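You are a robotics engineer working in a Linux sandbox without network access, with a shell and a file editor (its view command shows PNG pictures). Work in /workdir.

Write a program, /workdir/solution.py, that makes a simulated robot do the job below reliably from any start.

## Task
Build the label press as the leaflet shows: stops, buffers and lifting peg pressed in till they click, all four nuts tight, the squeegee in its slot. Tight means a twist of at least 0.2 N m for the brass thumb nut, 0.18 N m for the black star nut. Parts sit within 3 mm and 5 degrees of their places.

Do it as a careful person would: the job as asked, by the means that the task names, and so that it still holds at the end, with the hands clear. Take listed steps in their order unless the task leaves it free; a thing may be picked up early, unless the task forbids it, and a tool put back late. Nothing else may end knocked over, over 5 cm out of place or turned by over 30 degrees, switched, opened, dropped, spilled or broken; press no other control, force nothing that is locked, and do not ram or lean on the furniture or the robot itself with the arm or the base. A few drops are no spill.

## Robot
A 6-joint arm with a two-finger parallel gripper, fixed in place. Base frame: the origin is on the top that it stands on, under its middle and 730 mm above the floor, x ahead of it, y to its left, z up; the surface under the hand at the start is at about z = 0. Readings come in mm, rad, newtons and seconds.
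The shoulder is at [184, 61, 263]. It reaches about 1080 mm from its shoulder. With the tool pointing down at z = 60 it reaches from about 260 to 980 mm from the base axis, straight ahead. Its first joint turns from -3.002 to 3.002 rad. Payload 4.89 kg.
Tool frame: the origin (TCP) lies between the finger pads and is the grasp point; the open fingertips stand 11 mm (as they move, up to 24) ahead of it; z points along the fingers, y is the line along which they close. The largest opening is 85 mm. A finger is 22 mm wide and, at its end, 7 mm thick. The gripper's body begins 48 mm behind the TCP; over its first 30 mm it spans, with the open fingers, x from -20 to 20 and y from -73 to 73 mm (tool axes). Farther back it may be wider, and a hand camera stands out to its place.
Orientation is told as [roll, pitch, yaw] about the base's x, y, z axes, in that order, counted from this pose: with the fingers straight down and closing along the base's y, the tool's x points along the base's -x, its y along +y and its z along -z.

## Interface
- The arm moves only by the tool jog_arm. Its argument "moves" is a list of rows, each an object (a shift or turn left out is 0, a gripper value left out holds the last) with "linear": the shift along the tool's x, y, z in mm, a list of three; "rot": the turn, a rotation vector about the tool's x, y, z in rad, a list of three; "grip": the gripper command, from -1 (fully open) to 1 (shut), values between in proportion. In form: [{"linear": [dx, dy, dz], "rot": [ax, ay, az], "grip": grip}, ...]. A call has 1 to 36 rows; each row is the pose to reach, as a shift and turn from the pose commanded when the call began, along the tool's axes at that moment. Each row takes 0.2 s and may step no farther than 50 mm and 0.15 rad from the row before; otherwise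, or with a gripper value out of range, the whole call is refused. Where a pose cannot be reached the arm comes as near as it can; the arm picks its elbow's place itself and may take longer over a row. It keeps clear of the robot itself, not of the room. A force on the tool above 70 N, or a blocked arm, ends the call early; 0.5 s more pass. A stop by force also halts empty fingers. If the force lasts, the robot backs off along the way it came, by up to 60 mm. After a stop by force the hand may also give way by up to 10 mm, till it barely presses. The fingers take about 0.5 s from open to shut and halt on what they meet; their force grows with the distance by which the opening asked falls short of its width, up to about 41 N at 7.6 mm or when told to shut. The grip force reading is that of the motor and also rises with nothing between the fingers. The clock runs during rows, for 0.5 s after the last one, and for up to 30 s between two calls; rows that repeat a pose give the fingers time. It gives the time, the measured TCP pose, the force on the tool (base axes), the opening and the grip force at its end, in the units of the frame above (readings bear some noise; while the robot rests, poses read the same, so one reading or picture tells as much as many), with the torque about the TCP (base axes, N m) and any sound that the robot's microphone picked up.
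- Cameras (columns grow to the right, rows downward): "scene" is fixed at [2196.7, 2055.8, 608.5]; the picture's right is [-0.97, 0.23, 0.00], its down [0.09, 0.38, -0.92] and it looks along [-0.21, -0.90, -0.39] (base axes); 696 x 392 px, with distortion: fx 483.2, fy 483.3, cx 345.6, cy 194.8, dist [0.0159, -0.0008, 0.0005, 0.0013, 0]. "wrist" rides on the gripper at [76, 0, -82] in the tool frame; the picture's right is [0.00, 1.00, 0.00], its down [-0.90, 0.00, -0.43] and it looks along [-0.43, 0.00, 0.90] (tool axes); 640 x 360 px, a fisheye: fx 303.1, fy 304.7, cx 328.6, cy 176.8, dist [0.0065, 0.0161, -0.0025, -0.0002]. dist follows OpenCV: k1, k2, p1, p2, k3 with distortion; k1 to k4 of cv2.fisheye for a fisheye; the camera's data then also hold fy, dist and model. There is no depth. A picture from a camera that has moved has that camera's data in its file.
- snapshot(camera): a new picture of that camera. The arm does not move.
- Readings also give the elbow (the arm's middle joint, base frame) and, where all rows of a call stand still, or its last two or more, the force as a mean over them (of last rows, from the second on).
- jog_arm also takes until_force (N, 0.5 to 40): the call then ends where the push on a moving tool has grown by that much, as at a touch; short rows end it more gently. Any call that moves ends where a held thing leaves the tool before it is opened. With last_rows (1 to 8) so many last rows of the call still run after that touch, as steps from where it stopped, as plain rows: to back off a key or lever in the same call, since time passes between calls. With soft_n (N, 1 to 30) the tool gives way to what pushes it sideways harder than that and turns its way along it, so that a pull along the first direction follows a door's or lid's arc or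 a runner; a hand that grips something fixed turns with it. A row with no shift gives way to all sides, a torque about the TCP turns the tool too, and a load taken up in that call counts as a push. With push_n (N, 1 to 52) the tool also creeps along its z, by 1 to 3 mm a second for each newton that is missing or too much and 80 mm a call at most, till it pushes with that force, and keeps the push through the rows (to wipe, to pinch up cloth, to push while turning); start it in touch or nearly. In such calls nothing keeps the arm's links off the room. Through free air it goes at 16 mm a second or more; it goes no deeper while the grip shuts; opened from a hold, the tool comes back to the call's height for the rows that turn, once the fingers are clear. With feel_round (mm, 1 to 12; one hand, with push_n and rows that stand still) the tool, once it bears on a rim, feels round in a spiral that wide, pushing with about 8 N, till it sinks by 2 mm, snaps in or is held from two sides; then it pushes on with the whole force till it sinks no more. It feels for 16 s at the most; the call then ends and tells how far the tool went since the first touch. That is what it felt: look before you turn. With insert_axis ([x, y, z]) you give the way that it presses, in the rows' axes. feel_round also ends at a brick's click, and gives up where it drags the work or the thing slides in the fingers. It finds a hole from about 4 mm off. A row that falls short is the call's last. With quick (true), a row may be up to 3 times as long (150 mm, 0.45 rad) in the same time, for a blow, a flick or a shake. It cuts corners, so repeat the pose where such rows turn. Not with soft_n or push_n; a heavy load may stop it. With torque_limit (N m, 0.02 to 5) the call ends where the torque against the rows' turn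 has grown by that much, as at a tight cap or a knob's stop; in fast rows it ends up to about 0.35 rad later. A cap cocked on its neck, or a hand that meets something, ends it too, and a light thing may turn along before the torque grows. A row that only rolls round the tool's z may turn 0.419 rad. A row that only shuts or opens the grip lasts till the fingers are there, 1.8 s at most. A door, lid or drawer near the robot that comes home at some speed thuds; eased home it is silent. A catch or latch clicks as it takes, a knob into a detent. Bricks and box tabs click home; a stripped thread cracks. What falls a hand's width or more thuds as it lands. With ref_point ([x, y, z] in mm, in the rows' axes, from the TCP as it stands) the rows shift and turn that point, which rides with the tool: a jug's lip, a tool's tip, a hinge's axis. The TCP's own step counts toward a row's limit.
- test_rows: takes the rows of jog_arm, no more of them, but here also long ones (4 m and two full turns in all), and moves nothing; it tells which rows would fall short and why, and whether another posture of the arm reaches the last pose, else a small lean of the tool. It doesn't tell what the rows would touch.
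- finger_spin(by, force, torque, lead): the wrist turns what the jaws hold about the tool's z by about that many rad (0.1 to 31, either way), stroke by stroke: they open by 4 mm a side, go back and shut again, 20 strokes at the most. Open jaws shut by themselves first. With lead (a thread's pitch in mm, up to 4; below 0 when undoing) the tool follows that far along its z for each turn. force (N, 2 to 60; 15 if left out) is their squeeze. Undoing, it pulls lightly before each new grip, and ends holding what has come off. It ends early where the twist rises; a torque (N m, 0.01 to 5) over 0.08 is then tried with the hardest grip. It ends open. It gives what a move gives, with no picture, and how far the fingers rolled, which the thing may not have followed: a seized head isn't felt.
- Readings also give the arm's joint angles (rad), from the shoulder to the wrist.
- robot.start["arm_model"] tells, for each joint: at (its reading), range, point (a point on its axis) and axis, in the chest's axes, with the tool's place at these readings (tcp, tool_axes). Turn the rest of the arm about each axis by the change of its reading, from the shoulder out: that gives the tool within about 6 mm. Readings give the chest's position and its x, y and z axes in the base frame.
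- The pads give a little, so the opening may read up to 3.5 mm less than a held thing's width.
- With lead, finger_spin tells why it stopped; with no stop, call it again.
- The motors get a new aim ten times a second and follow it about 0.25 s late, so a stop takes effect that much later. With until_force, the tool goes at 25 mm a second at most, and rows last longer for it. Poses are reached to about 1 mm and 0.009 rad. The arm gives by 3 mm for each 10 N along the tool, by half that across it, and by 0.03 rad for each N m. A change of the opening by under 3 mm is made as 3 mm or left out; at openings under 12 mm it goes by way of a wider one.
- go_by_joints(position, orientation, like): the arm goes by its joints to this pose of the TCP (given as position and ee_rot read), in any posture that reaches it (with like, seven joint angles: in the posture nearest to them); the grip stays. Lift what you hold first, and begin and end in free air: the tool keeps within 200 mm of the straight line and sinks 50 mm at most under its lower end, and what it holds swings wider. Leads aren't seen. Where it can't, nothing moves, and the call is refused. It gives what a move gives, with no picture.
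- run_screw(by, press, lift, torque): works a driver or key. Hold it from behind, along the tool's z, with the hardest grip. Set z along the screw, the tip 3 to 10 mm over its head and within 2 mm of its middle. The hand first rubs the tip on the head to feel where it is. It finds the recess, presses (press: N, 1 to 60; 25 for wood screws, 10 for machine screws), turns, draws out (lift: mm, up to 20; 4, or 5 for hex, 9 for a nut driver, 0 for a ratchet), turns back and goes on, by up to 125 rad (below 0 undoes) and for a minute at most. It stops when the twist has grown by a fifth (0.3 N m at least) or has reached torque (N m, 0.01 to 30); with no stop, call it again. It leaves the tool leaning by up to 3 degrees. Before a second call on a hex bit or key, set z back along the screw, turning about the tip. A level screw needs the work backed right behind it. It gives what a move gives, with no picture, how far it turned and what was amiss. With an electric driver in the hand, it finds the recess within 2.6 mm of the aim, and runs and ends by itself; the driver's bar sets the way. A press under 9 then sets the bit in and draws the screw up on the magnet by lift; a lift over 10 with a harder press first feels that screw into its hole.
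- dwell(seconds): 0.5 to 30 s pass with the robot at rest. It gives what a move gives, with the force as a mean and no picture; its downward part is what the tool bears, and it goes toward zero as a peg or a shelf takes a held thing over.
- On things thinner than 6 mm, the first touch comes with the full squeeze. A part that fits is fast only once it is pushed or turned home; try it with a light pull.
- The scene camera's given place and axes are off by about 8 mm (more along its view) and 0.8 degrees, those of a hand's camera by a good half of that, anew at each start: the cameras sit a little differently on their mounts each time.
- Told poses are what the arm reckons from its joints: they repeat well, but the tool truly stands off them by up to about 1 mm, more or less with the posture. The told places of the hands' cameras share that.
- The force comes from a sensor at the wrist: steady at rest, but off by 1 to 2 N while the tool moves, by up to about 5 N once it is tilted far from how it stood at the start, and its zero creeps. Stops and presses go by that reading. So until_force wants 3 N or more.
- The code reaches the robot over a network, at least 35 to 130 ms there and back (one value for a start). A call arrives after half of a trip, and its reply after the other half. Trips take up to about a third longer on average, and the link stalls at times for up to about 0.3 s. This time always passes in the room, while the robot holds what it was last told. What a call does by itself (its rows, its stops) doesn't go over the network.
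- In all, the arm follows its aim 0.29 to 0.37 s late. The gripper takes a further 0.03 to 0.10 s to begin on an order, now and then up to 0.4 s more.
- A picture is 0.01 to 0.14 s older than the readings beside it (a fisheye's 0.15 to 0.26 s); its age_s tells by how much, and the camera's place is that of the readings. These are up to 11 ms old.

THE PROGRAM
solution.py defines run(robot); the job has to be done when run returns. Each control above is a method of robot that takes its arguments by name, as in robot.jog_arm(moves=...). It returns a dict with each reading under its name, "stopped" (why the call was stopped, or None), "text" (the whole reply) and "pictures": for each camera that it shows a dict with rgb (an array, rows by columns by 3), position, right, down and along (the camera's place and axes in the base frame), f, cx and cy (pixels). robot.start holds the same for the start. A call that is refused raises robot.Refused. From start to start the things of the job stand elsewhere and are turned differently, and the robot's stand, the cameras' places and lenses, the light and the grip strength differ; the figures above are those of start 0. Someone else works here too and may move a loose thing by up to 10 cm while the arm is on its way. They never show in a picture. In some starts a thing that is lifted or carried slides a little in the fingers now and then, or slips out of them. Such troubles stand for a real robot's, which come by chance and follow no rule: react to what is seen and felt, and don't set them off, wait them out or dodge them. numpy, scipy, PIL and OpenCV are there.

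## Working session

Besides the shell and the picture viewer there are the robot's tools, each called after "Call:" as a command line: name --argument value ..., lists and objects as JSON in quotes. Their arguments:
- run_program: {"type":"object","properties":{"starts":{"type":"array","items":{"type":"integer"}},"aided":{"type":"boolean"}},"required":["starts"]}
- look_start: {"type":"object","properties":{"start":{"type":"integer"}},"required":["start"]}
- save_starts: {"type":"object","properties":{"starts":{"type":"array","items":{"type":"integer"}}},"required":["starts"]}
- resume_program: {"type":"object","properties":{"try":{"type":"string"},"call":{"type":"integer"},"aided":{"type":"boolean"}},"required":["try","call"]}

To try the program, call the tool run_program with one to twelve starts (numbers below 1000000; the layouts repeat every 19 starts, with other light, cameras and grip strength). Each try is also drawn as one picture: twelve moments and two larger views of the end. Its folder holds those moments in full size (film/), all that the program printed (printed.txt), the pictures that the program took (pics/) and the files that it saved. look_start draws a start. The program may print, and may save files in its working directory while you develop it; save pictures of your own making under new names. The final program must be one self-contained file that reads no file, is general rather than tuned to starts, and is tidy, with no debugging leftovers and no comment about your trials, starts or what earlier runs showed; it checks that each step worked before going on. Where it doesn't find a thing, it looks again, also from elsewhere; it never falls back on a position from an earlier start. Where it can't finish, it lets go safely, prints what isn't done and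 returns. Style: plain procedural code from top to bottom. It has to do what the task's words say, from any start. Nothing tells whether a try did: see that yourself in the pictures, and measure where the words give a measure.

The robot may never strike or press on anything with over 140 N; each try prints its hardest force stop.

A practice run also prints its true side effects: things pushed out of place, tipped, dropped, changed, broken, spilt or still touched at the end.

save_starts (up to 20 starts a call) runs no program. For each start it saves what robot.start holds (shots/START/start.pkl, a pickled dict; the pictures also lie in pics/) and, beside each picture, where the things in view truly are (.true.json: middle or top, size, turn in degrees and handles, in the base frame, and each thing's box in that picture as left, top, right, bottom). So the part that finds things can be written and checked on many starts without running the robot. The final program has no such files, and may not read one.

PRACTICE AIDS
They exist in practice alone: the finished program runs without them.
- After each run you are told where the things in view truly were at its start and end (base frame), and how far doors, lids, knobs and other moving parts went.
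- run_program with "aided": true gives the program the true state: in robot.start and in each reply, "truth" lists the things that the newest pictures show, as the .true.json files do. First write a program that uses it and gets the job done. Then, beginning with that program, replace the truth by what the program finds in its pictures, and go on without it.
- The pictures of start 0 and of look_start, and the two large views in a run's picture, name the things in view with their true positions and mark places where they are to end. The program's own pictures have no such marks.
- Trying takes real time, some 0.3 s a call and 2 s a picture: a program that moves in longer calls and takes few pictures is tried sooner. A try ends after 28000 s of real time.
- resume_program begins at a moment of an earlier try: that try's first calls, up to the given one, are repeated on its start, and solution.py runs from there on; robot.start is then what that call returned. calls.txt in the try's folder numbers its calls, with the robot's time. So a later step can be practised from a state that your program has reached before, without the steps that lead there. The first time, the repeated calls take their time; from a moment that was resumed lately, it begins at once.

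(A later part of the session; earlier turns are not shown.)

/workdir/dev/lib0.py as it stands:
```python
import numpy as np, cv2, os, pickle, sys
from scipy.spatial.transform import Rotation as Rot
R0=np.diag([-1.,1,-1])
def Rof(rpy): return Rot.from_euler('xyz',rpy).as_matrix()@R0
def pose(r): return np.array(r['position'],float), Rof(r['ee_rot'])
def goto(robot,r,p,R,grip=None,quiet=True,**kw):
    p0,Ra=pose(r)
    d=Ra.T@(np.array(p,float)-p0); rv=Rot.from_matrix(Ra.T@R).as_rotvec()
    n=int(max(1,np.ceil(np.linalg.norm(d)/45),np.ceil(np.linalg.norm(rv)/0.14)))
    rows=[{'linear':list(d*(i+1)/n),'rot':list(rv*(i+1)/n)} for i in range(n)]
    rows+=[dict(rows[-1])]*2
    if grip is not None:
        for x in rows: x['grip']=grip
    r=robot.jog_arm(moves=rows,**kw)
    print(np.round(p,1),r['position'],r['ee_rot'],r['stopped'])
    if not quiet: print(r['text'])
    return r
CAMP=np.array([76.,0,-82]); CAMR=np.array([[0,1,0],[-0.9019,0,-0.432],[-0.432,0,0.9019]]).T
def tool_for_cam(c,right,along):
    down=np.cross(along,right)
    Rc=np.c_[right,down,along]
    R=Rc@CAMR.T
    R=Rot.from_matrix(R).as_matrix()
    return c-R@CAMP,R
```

View /workdir/dev/leaf0.png

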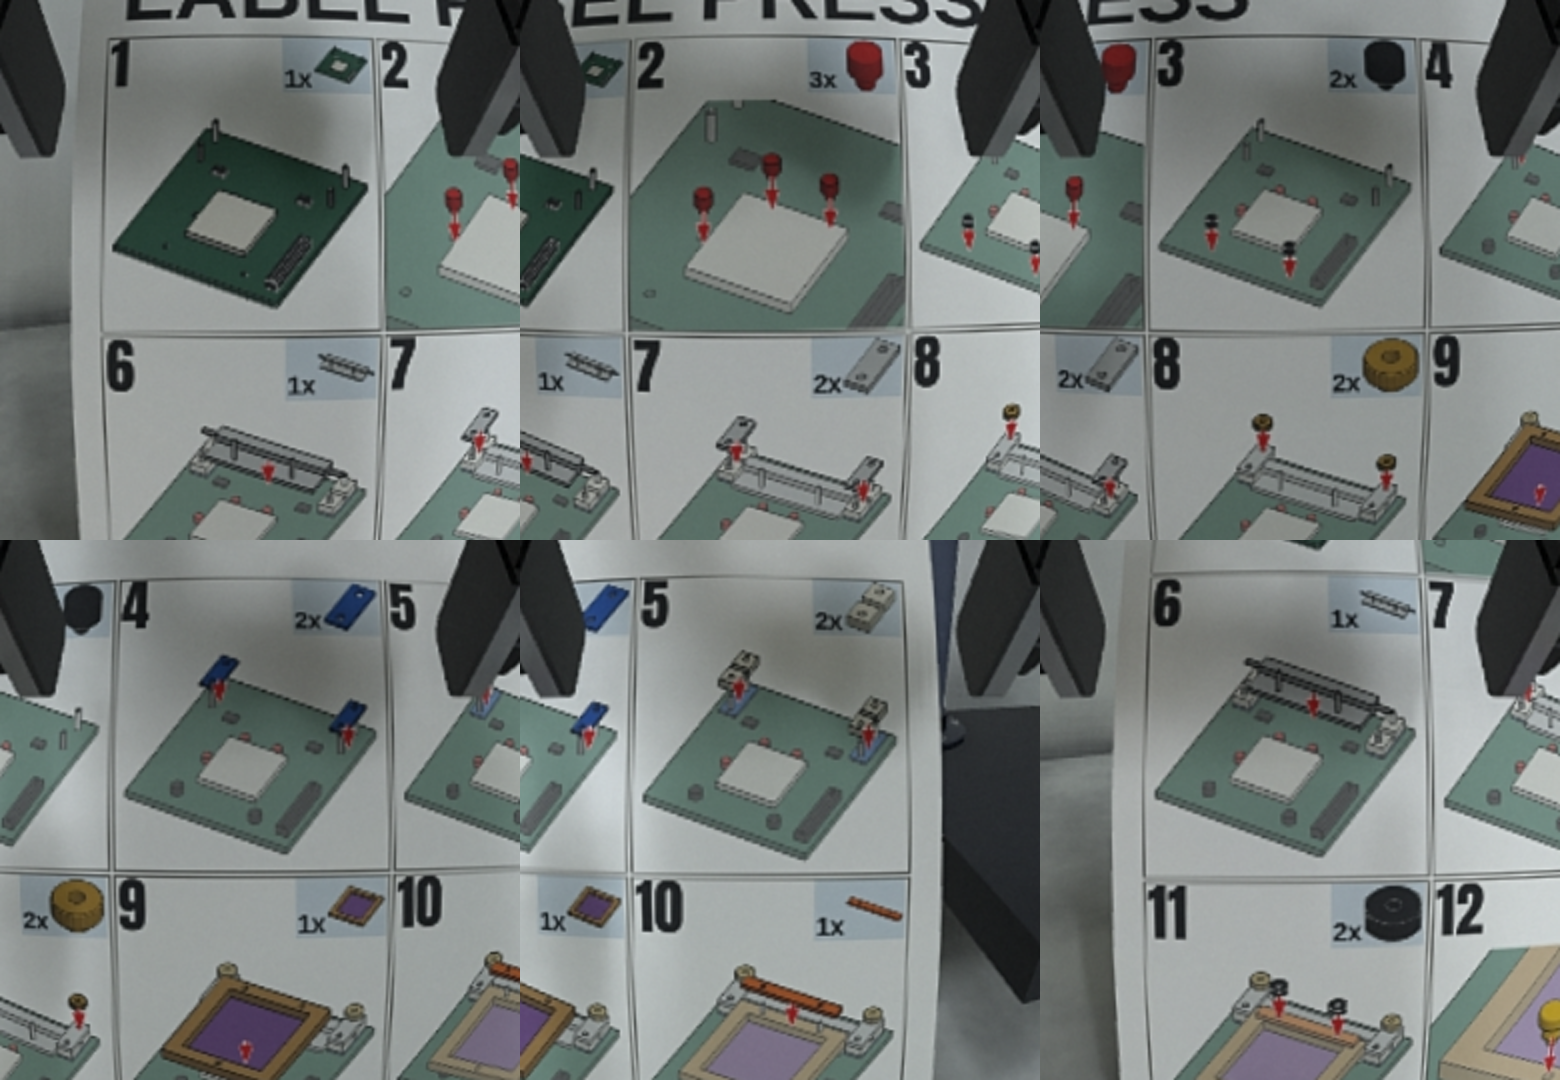

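View /workdir/dev/leaf1.png

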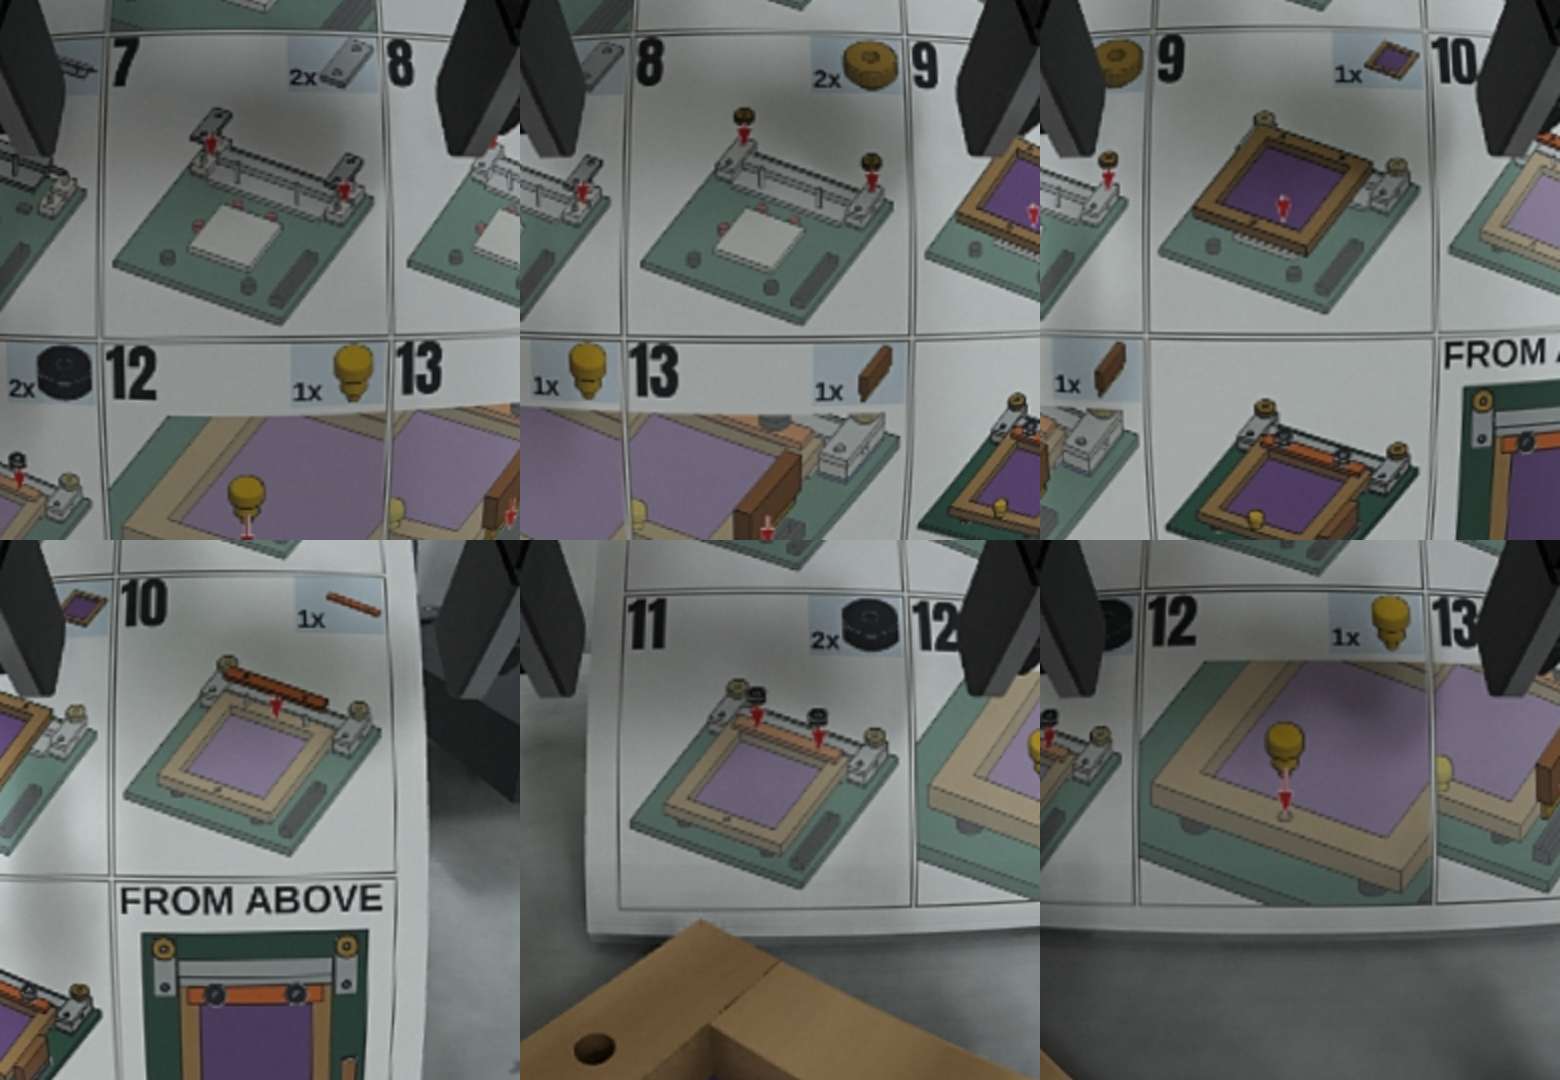

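View /workdir/dev/leaf2.png

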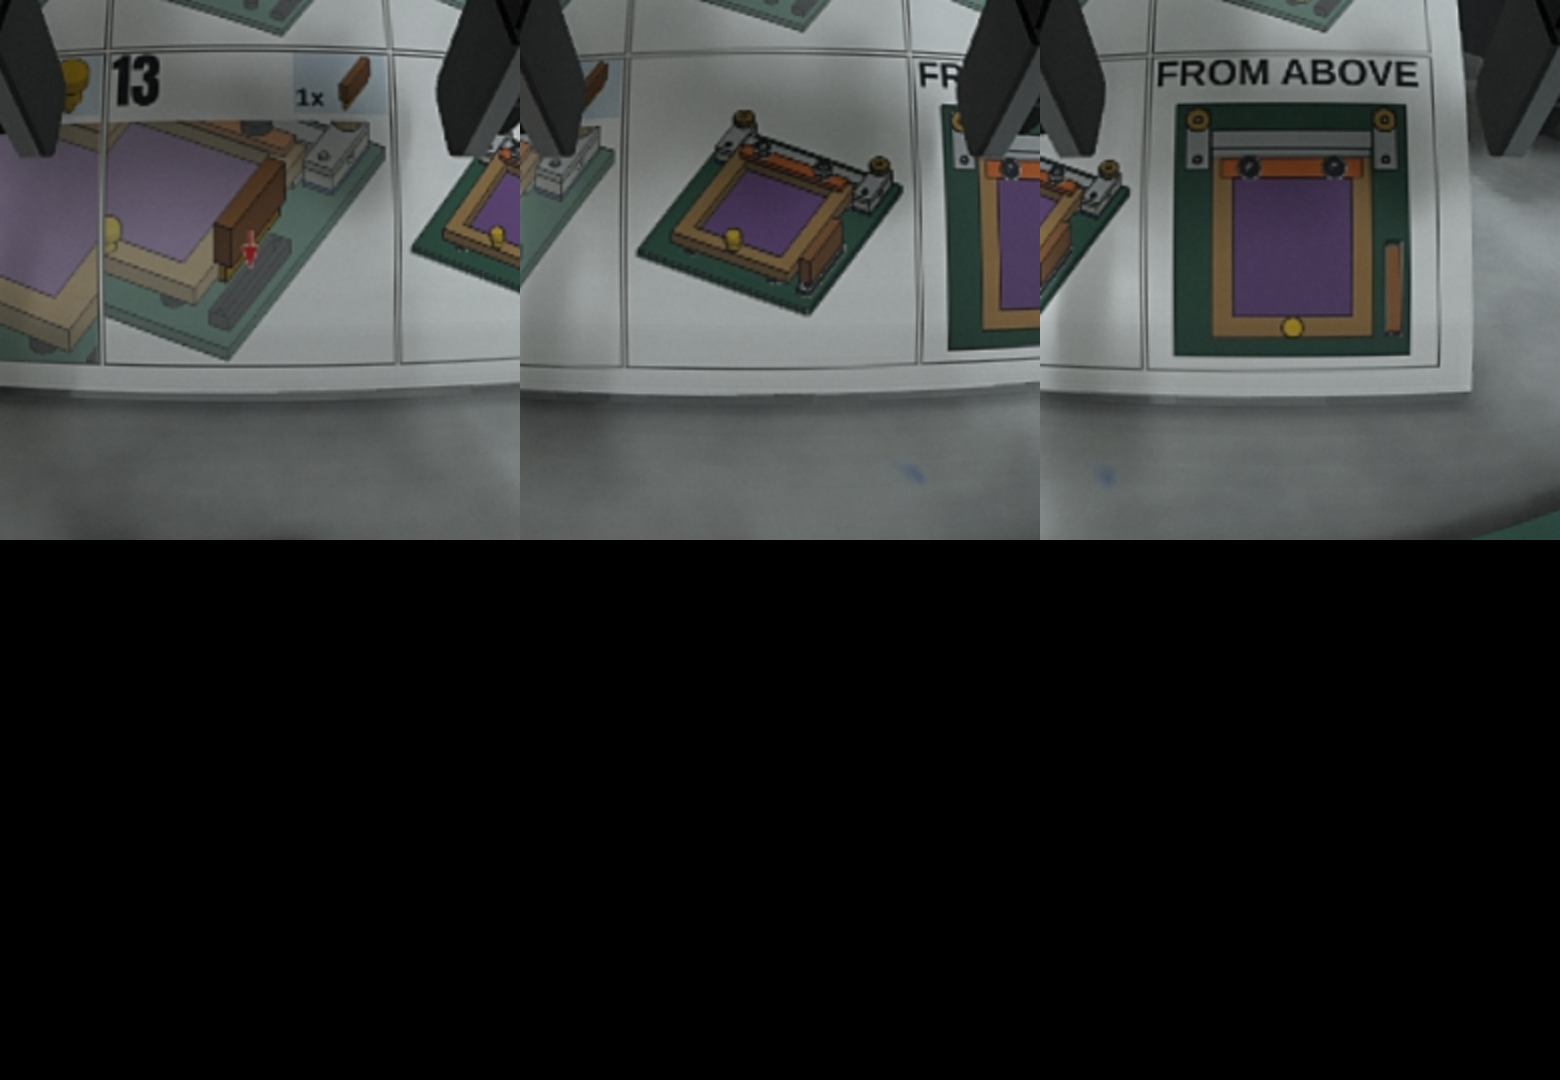

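```bash
cd /workdir; cat >> dev/lib0.py <<'EOF'
def look(robot,r,target,dist,yaw,tilt=0.0,grip=None):
    """camera looks at target from dist; yaw as the tool's yaw; tilt = angle of view from vertical (0.447 = tool upright)"""
    R=Rof([0,0,0]); 
    R=Rot.from_euler('z',yaw).as_matrix()@Rot.from_euler('y',0.4467-tilt).as_matrix()@R
    along=R@CAMR[:,2]
    c=np.array(target,float)-dist*along
    p=c-R@CAMP
    r=goto(robot,r,p,R,grip=grip)
    r=robot.dwell(seconds=0.5)
    s=robot.snapshot(camera='wrist')
    return r,s
EOF
cat > solution.py <<'EOF'
import sys; sys.path.insert(0,'/workdir/dev')
from lib0 import *
def run(robot):
    r=robot.start
    log=[]
    def L(*a,**k):
        nonlocal r
        r,s=look(robot,r,*a,**k); 
        log.append(({k:v for k,v in r.items() if k!='pictures'},s))
    for yaw in [0,-1.57,-3.1]:
        L([442,-339,10],300,yaw,0.447)
        L([442,-339,10],260,yaw,0.0)
    L([442,-339,10],260,-1.57,0.6)
    L([442,-339,10],260,0,0.2)
    L([442,-339,10],260,1.5,0.2)
    L([442,-339,10],300,1.5,0.447)
    for t in [[350,-435],[350,-243],[450,-339],[520,-240]]:
        L(t+[10],185,0,0)
    for t in [[340,-40],[417,-100],[417,20],[520,-100],[520,20]]:
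        L(t+[10],170,0,0)
    L([442,-339,10],260,0,0.2)
    for t in [[354,-532],[316,-693],[530,-628],[610,-600]]:
        L(t+[10],210,0,0)
    pickle.dump(log,open('log.pkl','wb'))
EOF
```

```text
(no output)
```

Call:
run_program --starts '[0]' --aided true

```text
start 0: the program ran to its end; ended at 84 s after 72 calls; force stops 0; side effects: none; picture: runs/005_start0/film.png
truly, at the start (base frame, mm): press base middle [442.0, -339.0, 26.0], turned 90.0 degrees; blue shim middle [417.0, -129.0, 20.0], turned 90.0 degrees; white bearing block middle [320.0, -79.0, 16.0], turned 77.0 degrees; keeper plate middle [417.0, -9.0, 21.0], turned 90.0 degrees; blue shim middle [417.0, -69.0, 20.0], turned 90.0 degrees; white bearing block middle [330.0, 16.0, 16.0], turned -180.0 degrees; keeper plate middle [417.0, 51.0, 21.0], turned 90.0 degrees; hinge bar middle [522.0, -628.0, 31.0], turned 93.0 degrees; label screen middle [316.0, -693.0, 18.0], turned 129.0 degrees; orange clamp strip middle [632.0, -597.0, 4.0], turned 95.0 degrees; small squeegee middle [354.0, -532.0, 38.0], turned 93.0 degrees; red lay stop middle [334.0, 71.0, 16.0], turned 12.0 degrees; red lay stop middle [457.0, -167.0, 16.0], turned 20.0 degrees; red lay stop middle [531.0, -59.0, 16.0], turned -65.0 degrees; black buffer middle [562.0, -17.0, 23.0], turned 90.0 degrees; black buffer middle [537.0, -123.0, 18.0], turned 165.0 degrees
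truly, at the end (base frame, mm): press base middle [442.0, -339.0, 26.0], turned 90.0 degrees; blue shim middle [417.0, -129.0, 20.0], turned 90.0 degrees; white bearing block middle [320.0, -79.0, 16.0], turned 77.0 degrees; keeper plate middle [417.0, -9.0, 21.0], turned 90.0 degrees; blue shim middle [417.0, -69.0, 20.0], turned 90.0 degrees; white bearing block middle [330.0, 16.0, 16.0], turned -180.0 degrees; keeper plate middle [417.0, 51.0, 21.0], turned 90.0 degrees; hinge bar middle [522.0, -628.0, 31.0], turned 93.0 degrees; label screen middle [316.0, -693.0, 18.0], turned 129.0 degrees; orange clamp strip middle [632.0, -597.0, 4.0], turned 95.0 degrees; small squeegee middle [354.0, -532.0, 38.0], turned 93.0 degrees; red lay stop middle [457.0, -167.0, 16.0], turned 20.0 degrees; brass thumb nut middle [500.0, -129.0, 17.0], turned 90.0 degrees; black star nut middle [500.0, -9.0, 17.0], turned 90.0 degrees; black star nut middle [517.0, 88.0, 17.0], turned 133.0 degrees; yellow lifting peg middle [526.0, -160.0, 20.0], turned 145.0 degrees
[ 388.3 -339.   198.6] [388.1, -339.3, 198.7] [-0.002, -0.002, 0.002] None
[ 475.1 -339.   163.2] [474.8, -338.0, 162.6] [0.0, 0.449, 0.005] None
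[ 442.  -285.3  198.6] [442.7, -285.7, 198.7] [-0.003, 0.002, -1.569] None
[ 442.  -372.1  163.2] [441.7, -372.1, 163.8] [0.0, 0.45, -1.572] None
[ 495.6 -336.8  198.6] [495.6, -336.8, 198.0] [0.003, 0.003, -3.102] None
[ 408.9 -340.4  163.2] [408.6, -340.1, 163.4] [-0.005, 0.447, -3.101] None
[ 442.  -279.8  155.2] [442.5, -280.2, 154.8] [0.0, -0.155, -1.571] None
[ 444.  -339.   166.7] [443.6, -338.5, 167.2] [-0.002, 0.246, -0.007] None
[ 442.1 -337.   166.7] [442.1, -337.8, 166.2] [0.005, 0.246, 1.504] None
[ 438.2 -392.5  198.6] [438.3, -392.2, 198.6] [-0.007, 0.002, 1.501] None
[ 383.1 -435.    88.2] [382.5, -434.7, 88.4] [0.0, 0.447, 0.0] None
[ 383.1 -243.    88.2] [382.9, -243.1, 88.5] [0.002, 0.447, 0.002] None
[ 483.1 -339.    88.2] [483.2, -338.7, 88.1] [0.002, 0.447, 0.002] None
[ 553.1 -240.    88.2] [553.3, -239.6, 88.3] [0.002, 0.447, 0.002] None
[373.1 -40.   73.2] [373.5, -40.1, 73.8] [0.002, 0.447, 0.002] None
[ 450.1 -100.    73.2] [449.6, -100.5, 73.1] [0.002, 0.447, 0.002] None
[450.1  20.   73.2] [451.1, 20.6, 72.6] [-0.005, 0.447, -0.008] None
[ 553.1 -100.    73.2] [552.8, -100.5, 73.1] [-0.004, 0.447, 0.0] None
[553.1  20.   73.2] [553.5, 20.5, 74.0] [0.005, 0.445, 0.005] None
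[ 444.  -339.   166.7] [443.7, -339.4, 167.5] [-0.001, 0.246, -0.004] None
[ 387.1 -532.   113.2] [387.6, -532.5, 113.3] [0.002, 0.447, 0.002] None
[ 349.1 -693.   113.2] [349.3, -692.7, 112.9] [0.002, 0.447, 0.002] None
[ 563.1 -628.   113.2] [563.1, -627.7, 112.9] [-0.001, 0.45, 0.0] None
[ 643.1 -600.   113.2] [643.5, -600.4, 113.2] [-0.001, 0.45, 0.002] None
```

```bash
cd /workdir; cat > dev/mont.py <<'EOF'
import cv2,glob,sys,numpy as np
def mont(ims,cols,out,scale=1):
    ims=[cv2.resize(i,None,fx=scale,fy=scale,interpolation=cv2.INTER_CUBIC if scale>1 else cv2.INTER_AREA) if scale!=1 else i for i in ims]
    h=max(i.shape[0] for i in ims); w=max(i.shape[1] for i in ims)
    ims=[np.pad(i,((0,h-i.shape[0]),(0,w-i.shape[1]),(0,0))) for i in ims]
    while len(ims)%cols: ims.append(ims[0]*0)
    cv2.imwrite(out,np.vstack([np.hstack(ims[i:i+cols]) for i in range(0,len(ims),cols)]))
if __name__=='__main__':
    run=sys.argv[1]; idx=eval(sys.argv[2]); cols=int(sys.argv[3]); sc=float(sys.argv[4]) if len(sys.argv)>4 else 1
    f=sorted(glob.glob(f'/workdir/runs/{run}*/pics/*wrist.png'),key=lambda x:int(x.split('/')[-1].split('_')[0]))
    ims=[]
    for i in idx:
        im=cv2.imread(f[i])
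        if len(sys.argv)>5:
            x0,y0,x1,y1=eval(sys.argv[5]); im=im[y0:y1,x0:x1].copy()
        cv2.putText(im,f'{i}:'+f[i].split('/')[-1][:-10],(2,12),0,0.4,(0,255,255),1)
        ims.append(im)
    mont(ims,cols,'/workdir/dev/v.png',sc)
EOF
python3 dev/mont.py 005 "[11,12,13,14]" 2 1.5; cp dev/v.png dev/v1.png;  python3 dev/mont.py 005 "[15,16,18,19]" 2 1.5; cp dev/v.png dev/v2.png; python3 dev/mont.py 005 "[21,22,23,24]" 2 1.5
```

```text
(no output)
```

View /workdir/dev/v1.png

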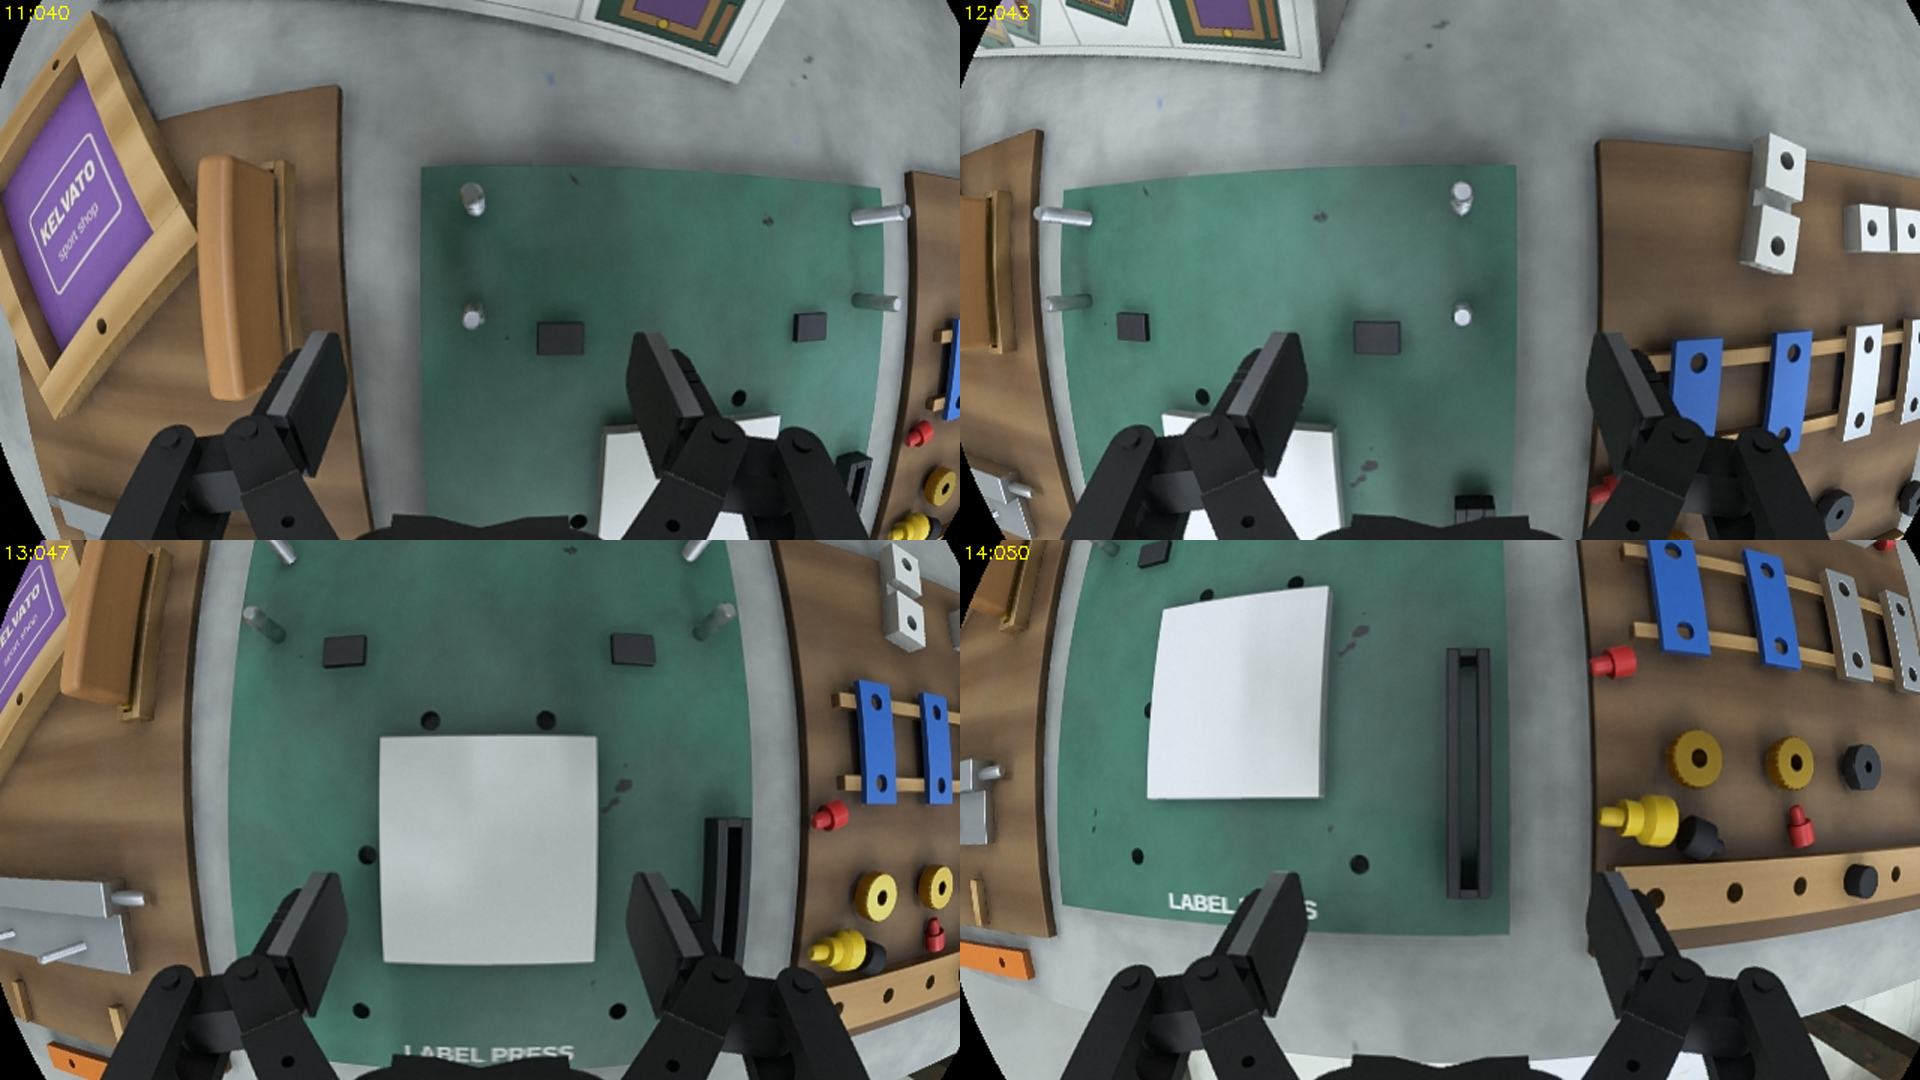

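View /workdir/dev/v2.png

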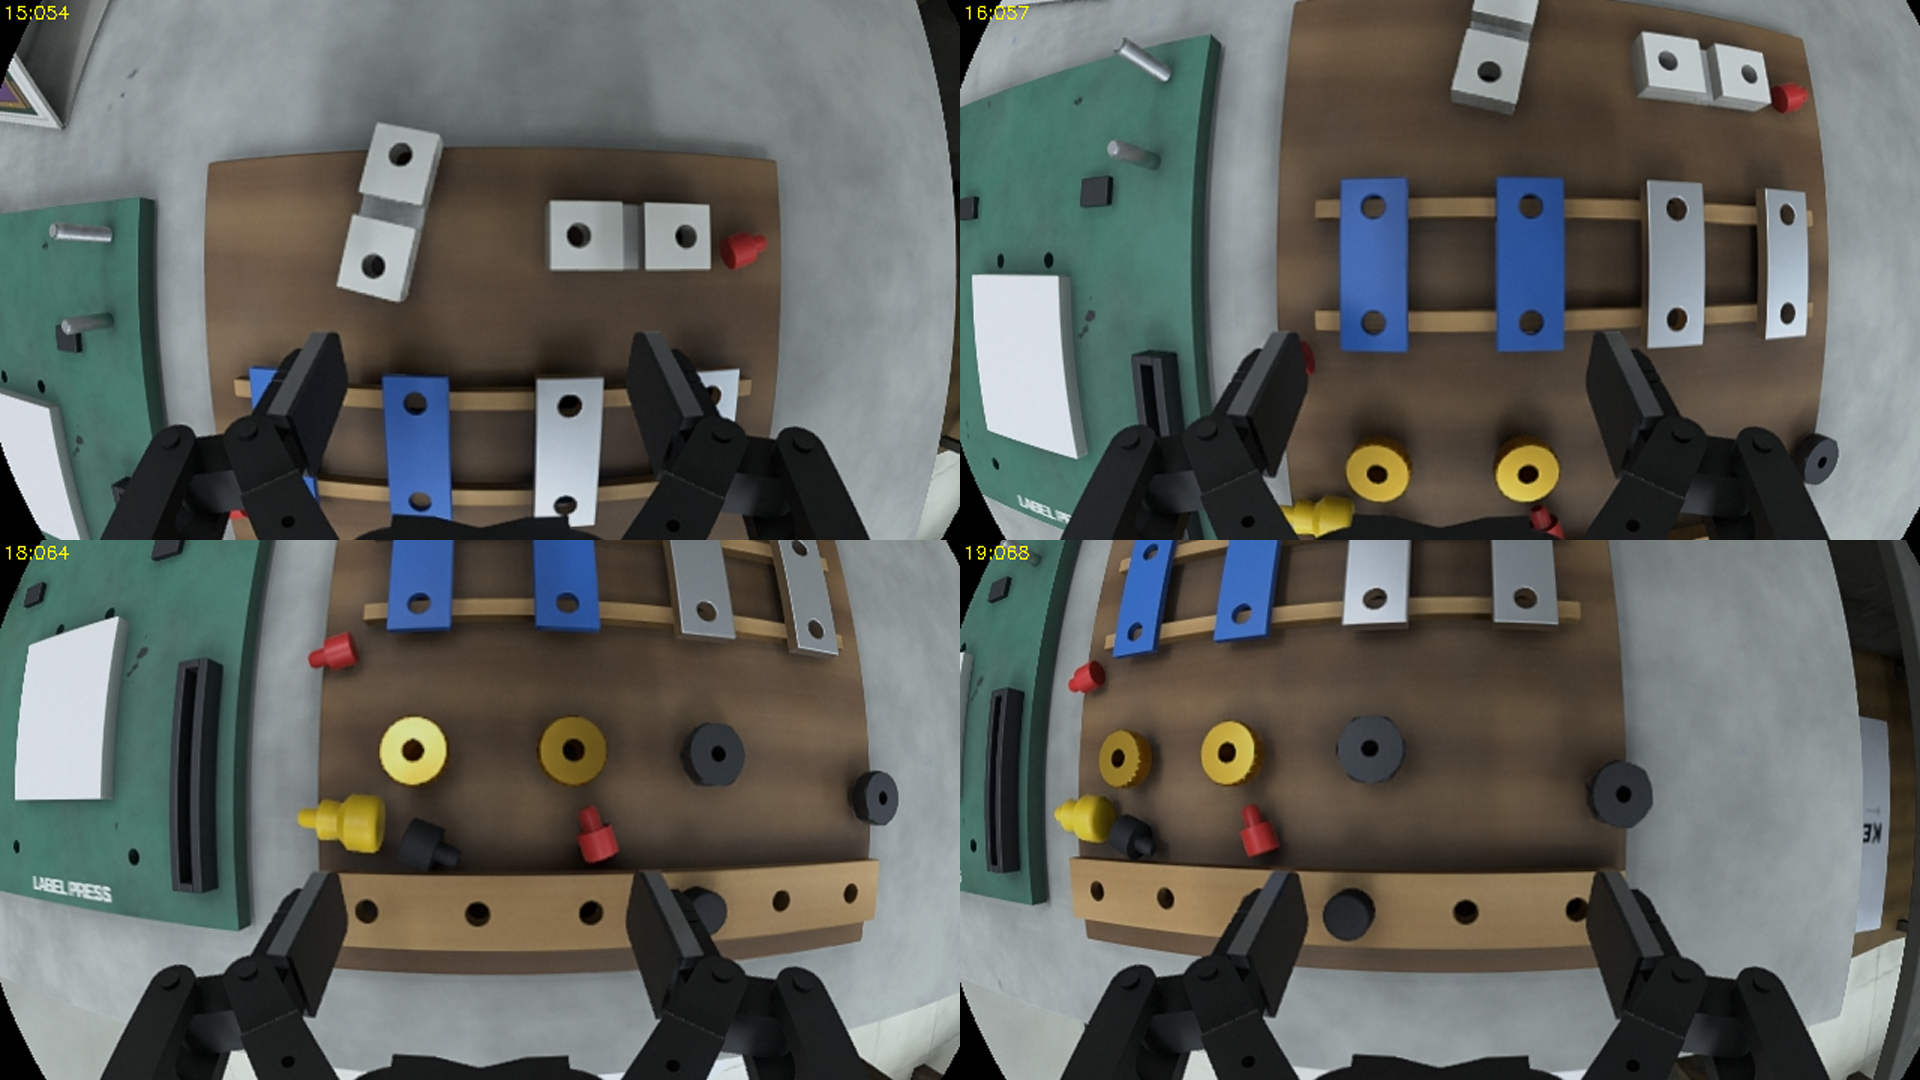

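View /workdir/dev/v.png

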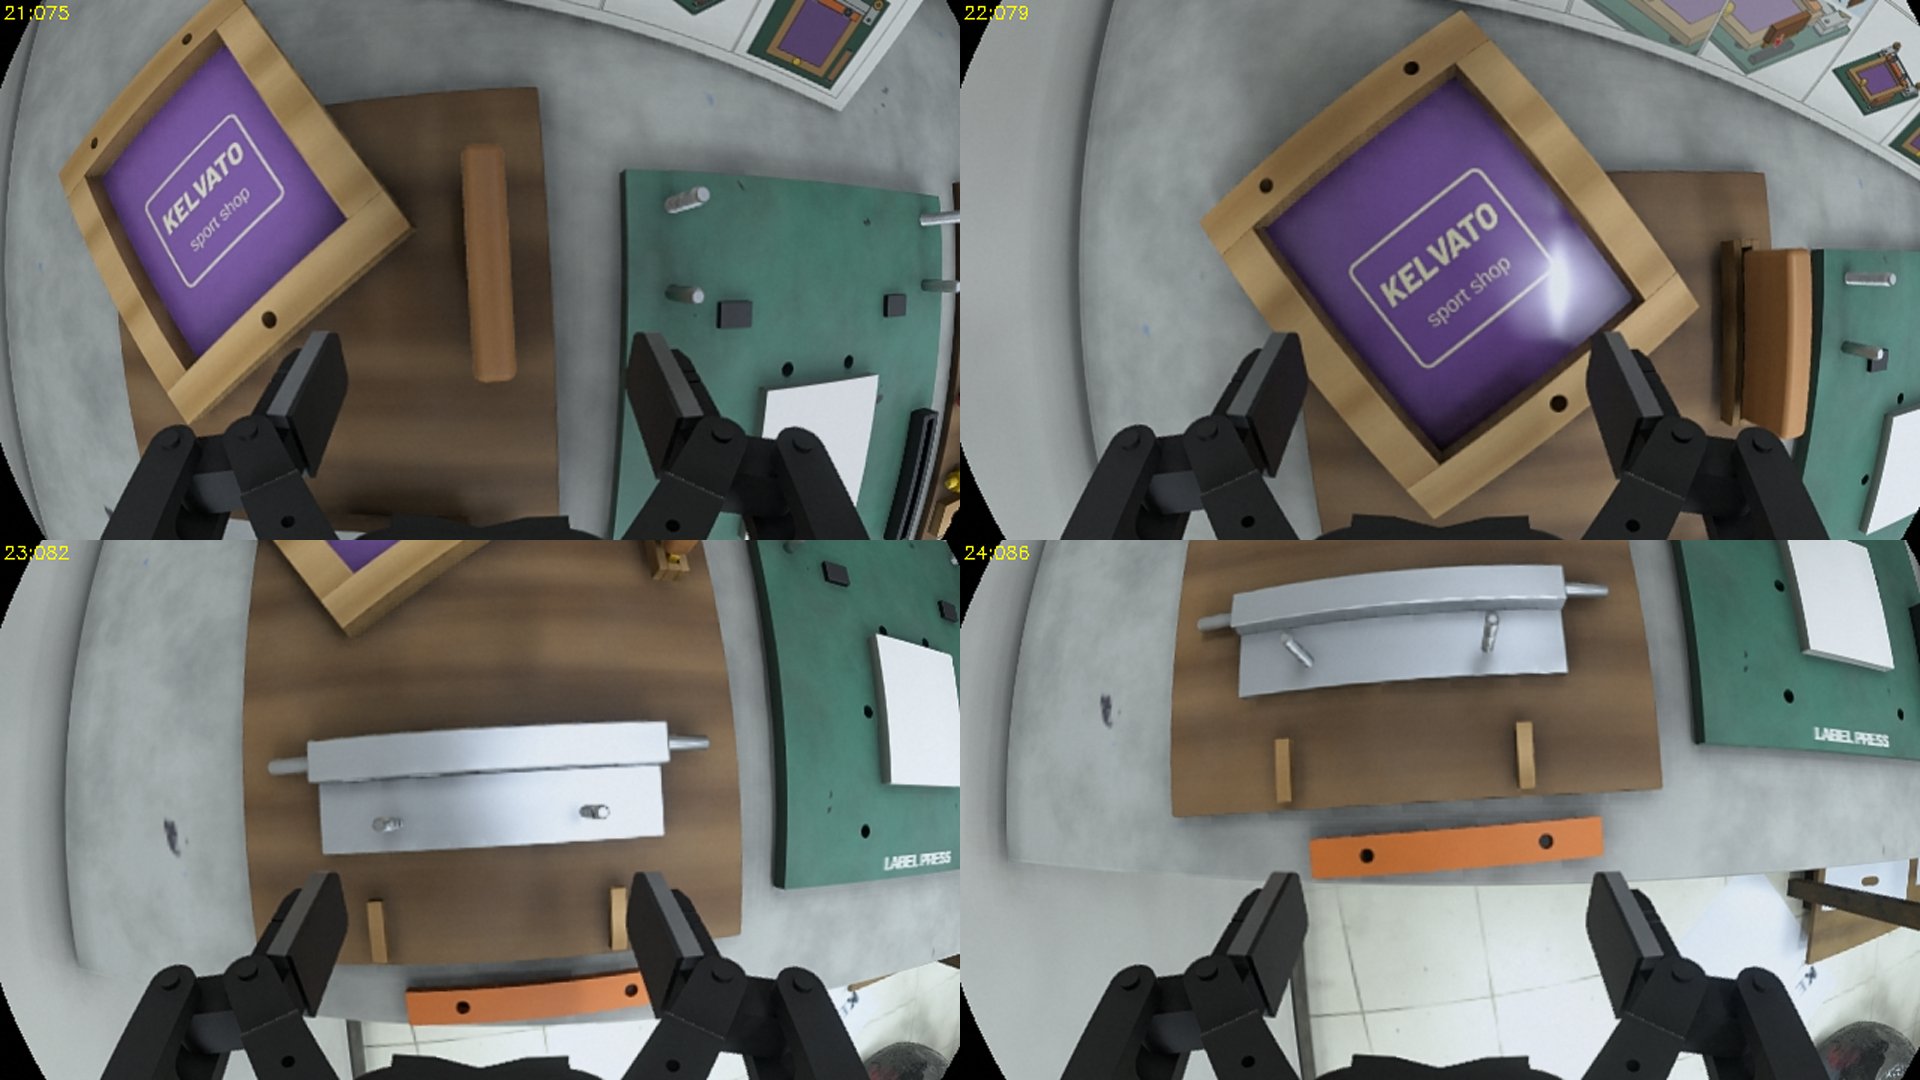

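```bash
cd /workdir; cat > solution.py <<'EOF'
import sys,time; sys.path.insert(0,'/workdir/dev')
from lib0 import *
def brief(r,tag=''):
    print(tag,r['time'],r['position'],r['ee_rot'],r['contact_force'],r['moment'],r['finger_gap'],r['grip_force'],r['stopped'])
def run(robot):
    r=robot.start
    t0=time.time()
    P=np.array([450,-339,150.]); R=Rof([0,0,0])
    r=goto(robot,r,P,R)
    for i in range(3):
        r=robot.jog_arm(moves=[{'linear':[0,0,0]}]); brief(r,'still')
    for i in range(6):
        p,Ra=pose(r)
        r=robot.jog_arm(moves=[{'linear':list(Ra.T@(P-p)),'rot':list(Rot.from_matrix(Ra.T@R).as_rotvec())}]); brief(r,'corr')
    for i in range(10):
        r=robot.jog_arm(moves=[{'linear':[0.2,0,0]}]); brief(r,'x0.2')
    for i in range(10):
        r=robot.jog_arm(moves=[{'linear':[0,0,3]}]); brief(r,'z3')
    for i in range(4):
        r=robot.jog_arm(moves=[{'linear':[0,0,-30 if i%2==0 else 30]}]); brief(r,'z30')
    print(time.time()-t0)
    r=goto(robot,r,[470,-339,60],R)
    for g in [-1,-0.5,-0.2,0,0.2,0.4,0.6,0.8,0.9,1]:
        r=robot.jog_arm(moves=[{'grip':g}]); brief(r,f'g{g}')
        r=robot.dwell(seconds=0.5); brief(r)
        if g in (-1,0,0.2,0.4,0.6,1): robot.snapshot(camera='wrist')
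    print(time.time()-t0)
    for g in [1,0.6,0.3,0,-0.5,-1]:
        r=goto(robot,r,[350,-339,45],R,grip=g)
        r=robot.jog_arm(moves=[{'linear':[0,0,k*2]} for k in range(1,16)],until_force=4); brief(r,f'touch g{g}'); print(r['text'].split('\n')[0])
        r=robot.dwell(seconds=0.5); brief(r)
        r=robot.jog_arm(moves=[{'linear':[0,0,-10]}]); brief(r)
    print(time.time()-t0)
    r=goto(robot,r,[350,-339,150],R,grip=1)
    for th in [45,55,35]:
        Rt=Rot.from_euler('z',np.pi/2).as_matrix()@Rot.from_euler('y',-np.radians(th)).as_matrix()@R
        r=goto(robot,r,[240,-150,150],Rt)
        r=goto(robot,r,[240,-150,80],Rt)
        d=Rt.T@np.array([0,0,-1])
        r=robot.jog_arm(moves=[{'linear':list(d*k*2.5)} for k in range(1,30)],until_force=4); brief(r,f'tilt {th}'); print(r['text'])
        r=robot.dwell(seconds=0.5); brief(r)
        robot.snapshot(camera='wrist')
        r=goto(robot,r,[240,-150,80],Rt)
    print(time.time()-t0)
EOF
```

```text
(no output)
```

Call:
run_program --starts '[0]'

```text
start 0: the program ran to its end; ended at 124 s after 104 calls; force stops 0; side effects: none; picture: runs/006_start0/film.png
truly, at the start (base frame, mm): press base middle [442.0, -339.0, 26.0], turned 90.0 degrees; blue shim middle [417.0, -129.0, 20.0], turned 90.0 degrees; white bearing block middle [320.0, -79.0, 16.0], turned 77.0 degrees; keeper plate middle [417.0, -9.0, 21.0], turned 90.0 degrees; blue shim middle [417.0, -69.0, 20.0], turned 90.0 degrees; white bearing block middle [330.0, 16.0, 16.0], turned -180.0 degrees; keeper plate middle [417.0, 51.0, 21.0], turned 90.0 degrees; hinge bar middle [522.0, -628.0, 31.0], turned 93.0 degrees; label screen middle [316.0, -693.0, 18.0], turned 129.0 degrees; orange clamp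 strip middle [632.0, -597.0, 4.0], turned 95.0 degrees; small squeegee middle [354.0, -532.0, 38.0], turned 93.0 degrees; red lay stop middle [334.0, 71.0, 16.0], turned 12.0 degrees; red lay stop middle [457.0, -167.0, 16.0], turned 20.0 degrees; red lay stop middle [531.0, -59.0, 16.0], turned -65.0 degrees; black buffer middle [562.0, -17.0, 23.0], turned 90.0 degrees; black buffer middle [537.0, -123.0, 18.0], turned 165.0 degrees
truly, at the end (base frame, mm): press base middle [442.0, -339.0, 26.0], turned 90.0 degrees; blue shim middle [417.0, -129.0, 20.0], turned 90.0 degrees; white bearing block middle [320.0, -79.0, 16.0], turned 77.0 degrees; keeper plate middle [417.0, -9.0, 21.0], turned 90.0 degrees; blue shim middle [417.0, -69.0, 20.0], turned 90.0 degrees; white bearing block middle [330.0, 16.0, 16.0], turned -180.0 degrees; keeper plate middle [417.0, 51.0, 21.0], turned 90.0 degrees; hinge bar middle [522.0, -628.0, 31.0], turned 93.0 degrees; label screen middle [316.0, -693.0, 18.0], turned 129.0 degrees; orange clamp strip middle [632.0, -597.0, 4.0], turned 95.0 degrees; small squeegee middle [354.0, -532.0, 38.0], turned 93.0 degrees; red lay stop middle [334.0, 71.0, 16.0], turned 12.0 degrees; red lay stop middle [457.0, -167.0, 16.0], turned 20.0 degrees; red lay stop middle [531.0, -59.0, 16.0], turned -65.0 degrees; black buffer middle [562.0, -17.0, 23.0], turned 90.0 degrees; black buffer middle [537.0, -123.0, 18.0], turned 165.0 degrees
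] stopped in row 4: the arm was blocked (forearm on something outside); the commanded pose is now the measured one
tilt 55 109.5 [243.9, -162.1, 107.8] [-0.002, -0.937, 1.571] [-0.2, -0.1, 0.4] [0.06, -0.03, 0.03] 0.0 32.6 stopped in row 10: the arm was blocked (forearm on something outside); the commanded pose is now the measured one
time: 109.5
position: [243.9, -162.1, 107.8]
ee_rot: [-0.002, -0.937, 1.571]
contact_force: [-0.2, -0.1, 0.4]
moment: [0.06, -0.03, 0.03]
finger_gap: 0.0
grip_force: 32.6
joint angles: [-1.436, 0.29, 0.0, 2.325, 1.682, 1.461, -3.061]
elbow: [83.0, -120.0, 670.1]
joints allow a turn about the tool's z of: [6.109, 0.0]
the forearm leant on something, up to 77 N
chest position: [0.0, 0.0, 263.0]
chest axes: [[1.0, 0.0, 0.0], [0.0, 1.0, -0.0001], [0.0, 0.0001, 1.0]]
hardest press of base, trunk or arm so far: 77 N
stops so far: 3
stopped in row 10: the arm was blocked (forearm on something outside); the commanded pose is now the measured one
 110.5 [244.0, -162.2, 107.9] [-0.002, -0.937, 1.571] [-0.4, -0.3, 0.2] [0.09, -0.06, 0.01] 0.0 33.0 None
[ 240 -150   80] [245.3, -162.5, 109.1] [-0.003, -0.927, 1.573] stopped in row 3: the arm was blocked (forearm on something outside); the commanded pose is now the measured one
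[ 240 -150  150] [239.6, -149.7, 149.8] [0.0, -0.611, 1.569] None
[ 240 -150   80] [240.2, -150.1, 80.6] [0.0, -0.611, 1.569] None
tilt 35 121.2 [239.8, -150.4, 26.1] [0.0, -0.611, 1.569] [0.7, 0.9, 1.3] [-0.09, 0.07, 0.09] 0.0 32.6 stopped in row 24: the force on the tool changed by as much as was asked; the commanded pose now lies on the row's line, as far along as the tool got
time: 121.2
position: [239.8, -150.4, 26.1]
ee_rot: [0.0, -0.611, 1.569]
contact_force: [0.7, 0.9, 1.3]
moment: [-0.09, 0.07, 0.09]
finger_gap: 0.0
grip_force: 32.6
joint angles: [-1.419, 0.344, 0.0, 2.573, 2.309, 1.482, -3.016]
elbow: [87.8, -140.1, 662.8]
joints allow a turn about the tool's z of: [1.222, 0.0]
the forearm leant on something, up to 7 N
chest position: [0.0, 0.0, 263.0]
chest axes: [[1.0, 0.0, 0.0], [0.0, 1.0, 0.0], [0.0, 0.0, 1.0]]
hardest press of base, trunk or arm so far: 77 N
stops so far: 4
stopped in row 24: the force on the tool changed by as much as was asked; the commanded pose now lies on the row's line, as far along as the tool got
 122.2 [239.8, -150.4, 26.1] [0.0, -0.611, 1.569] [0.6, 0.7, 1.1] [-0.1, 0.06, 0.08] 0.0 32.8 None
[ 240 -150   80] [240.4, -149.5, 80.2] [0.0, -0.611, 1.569] None
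79.67188572883606
```

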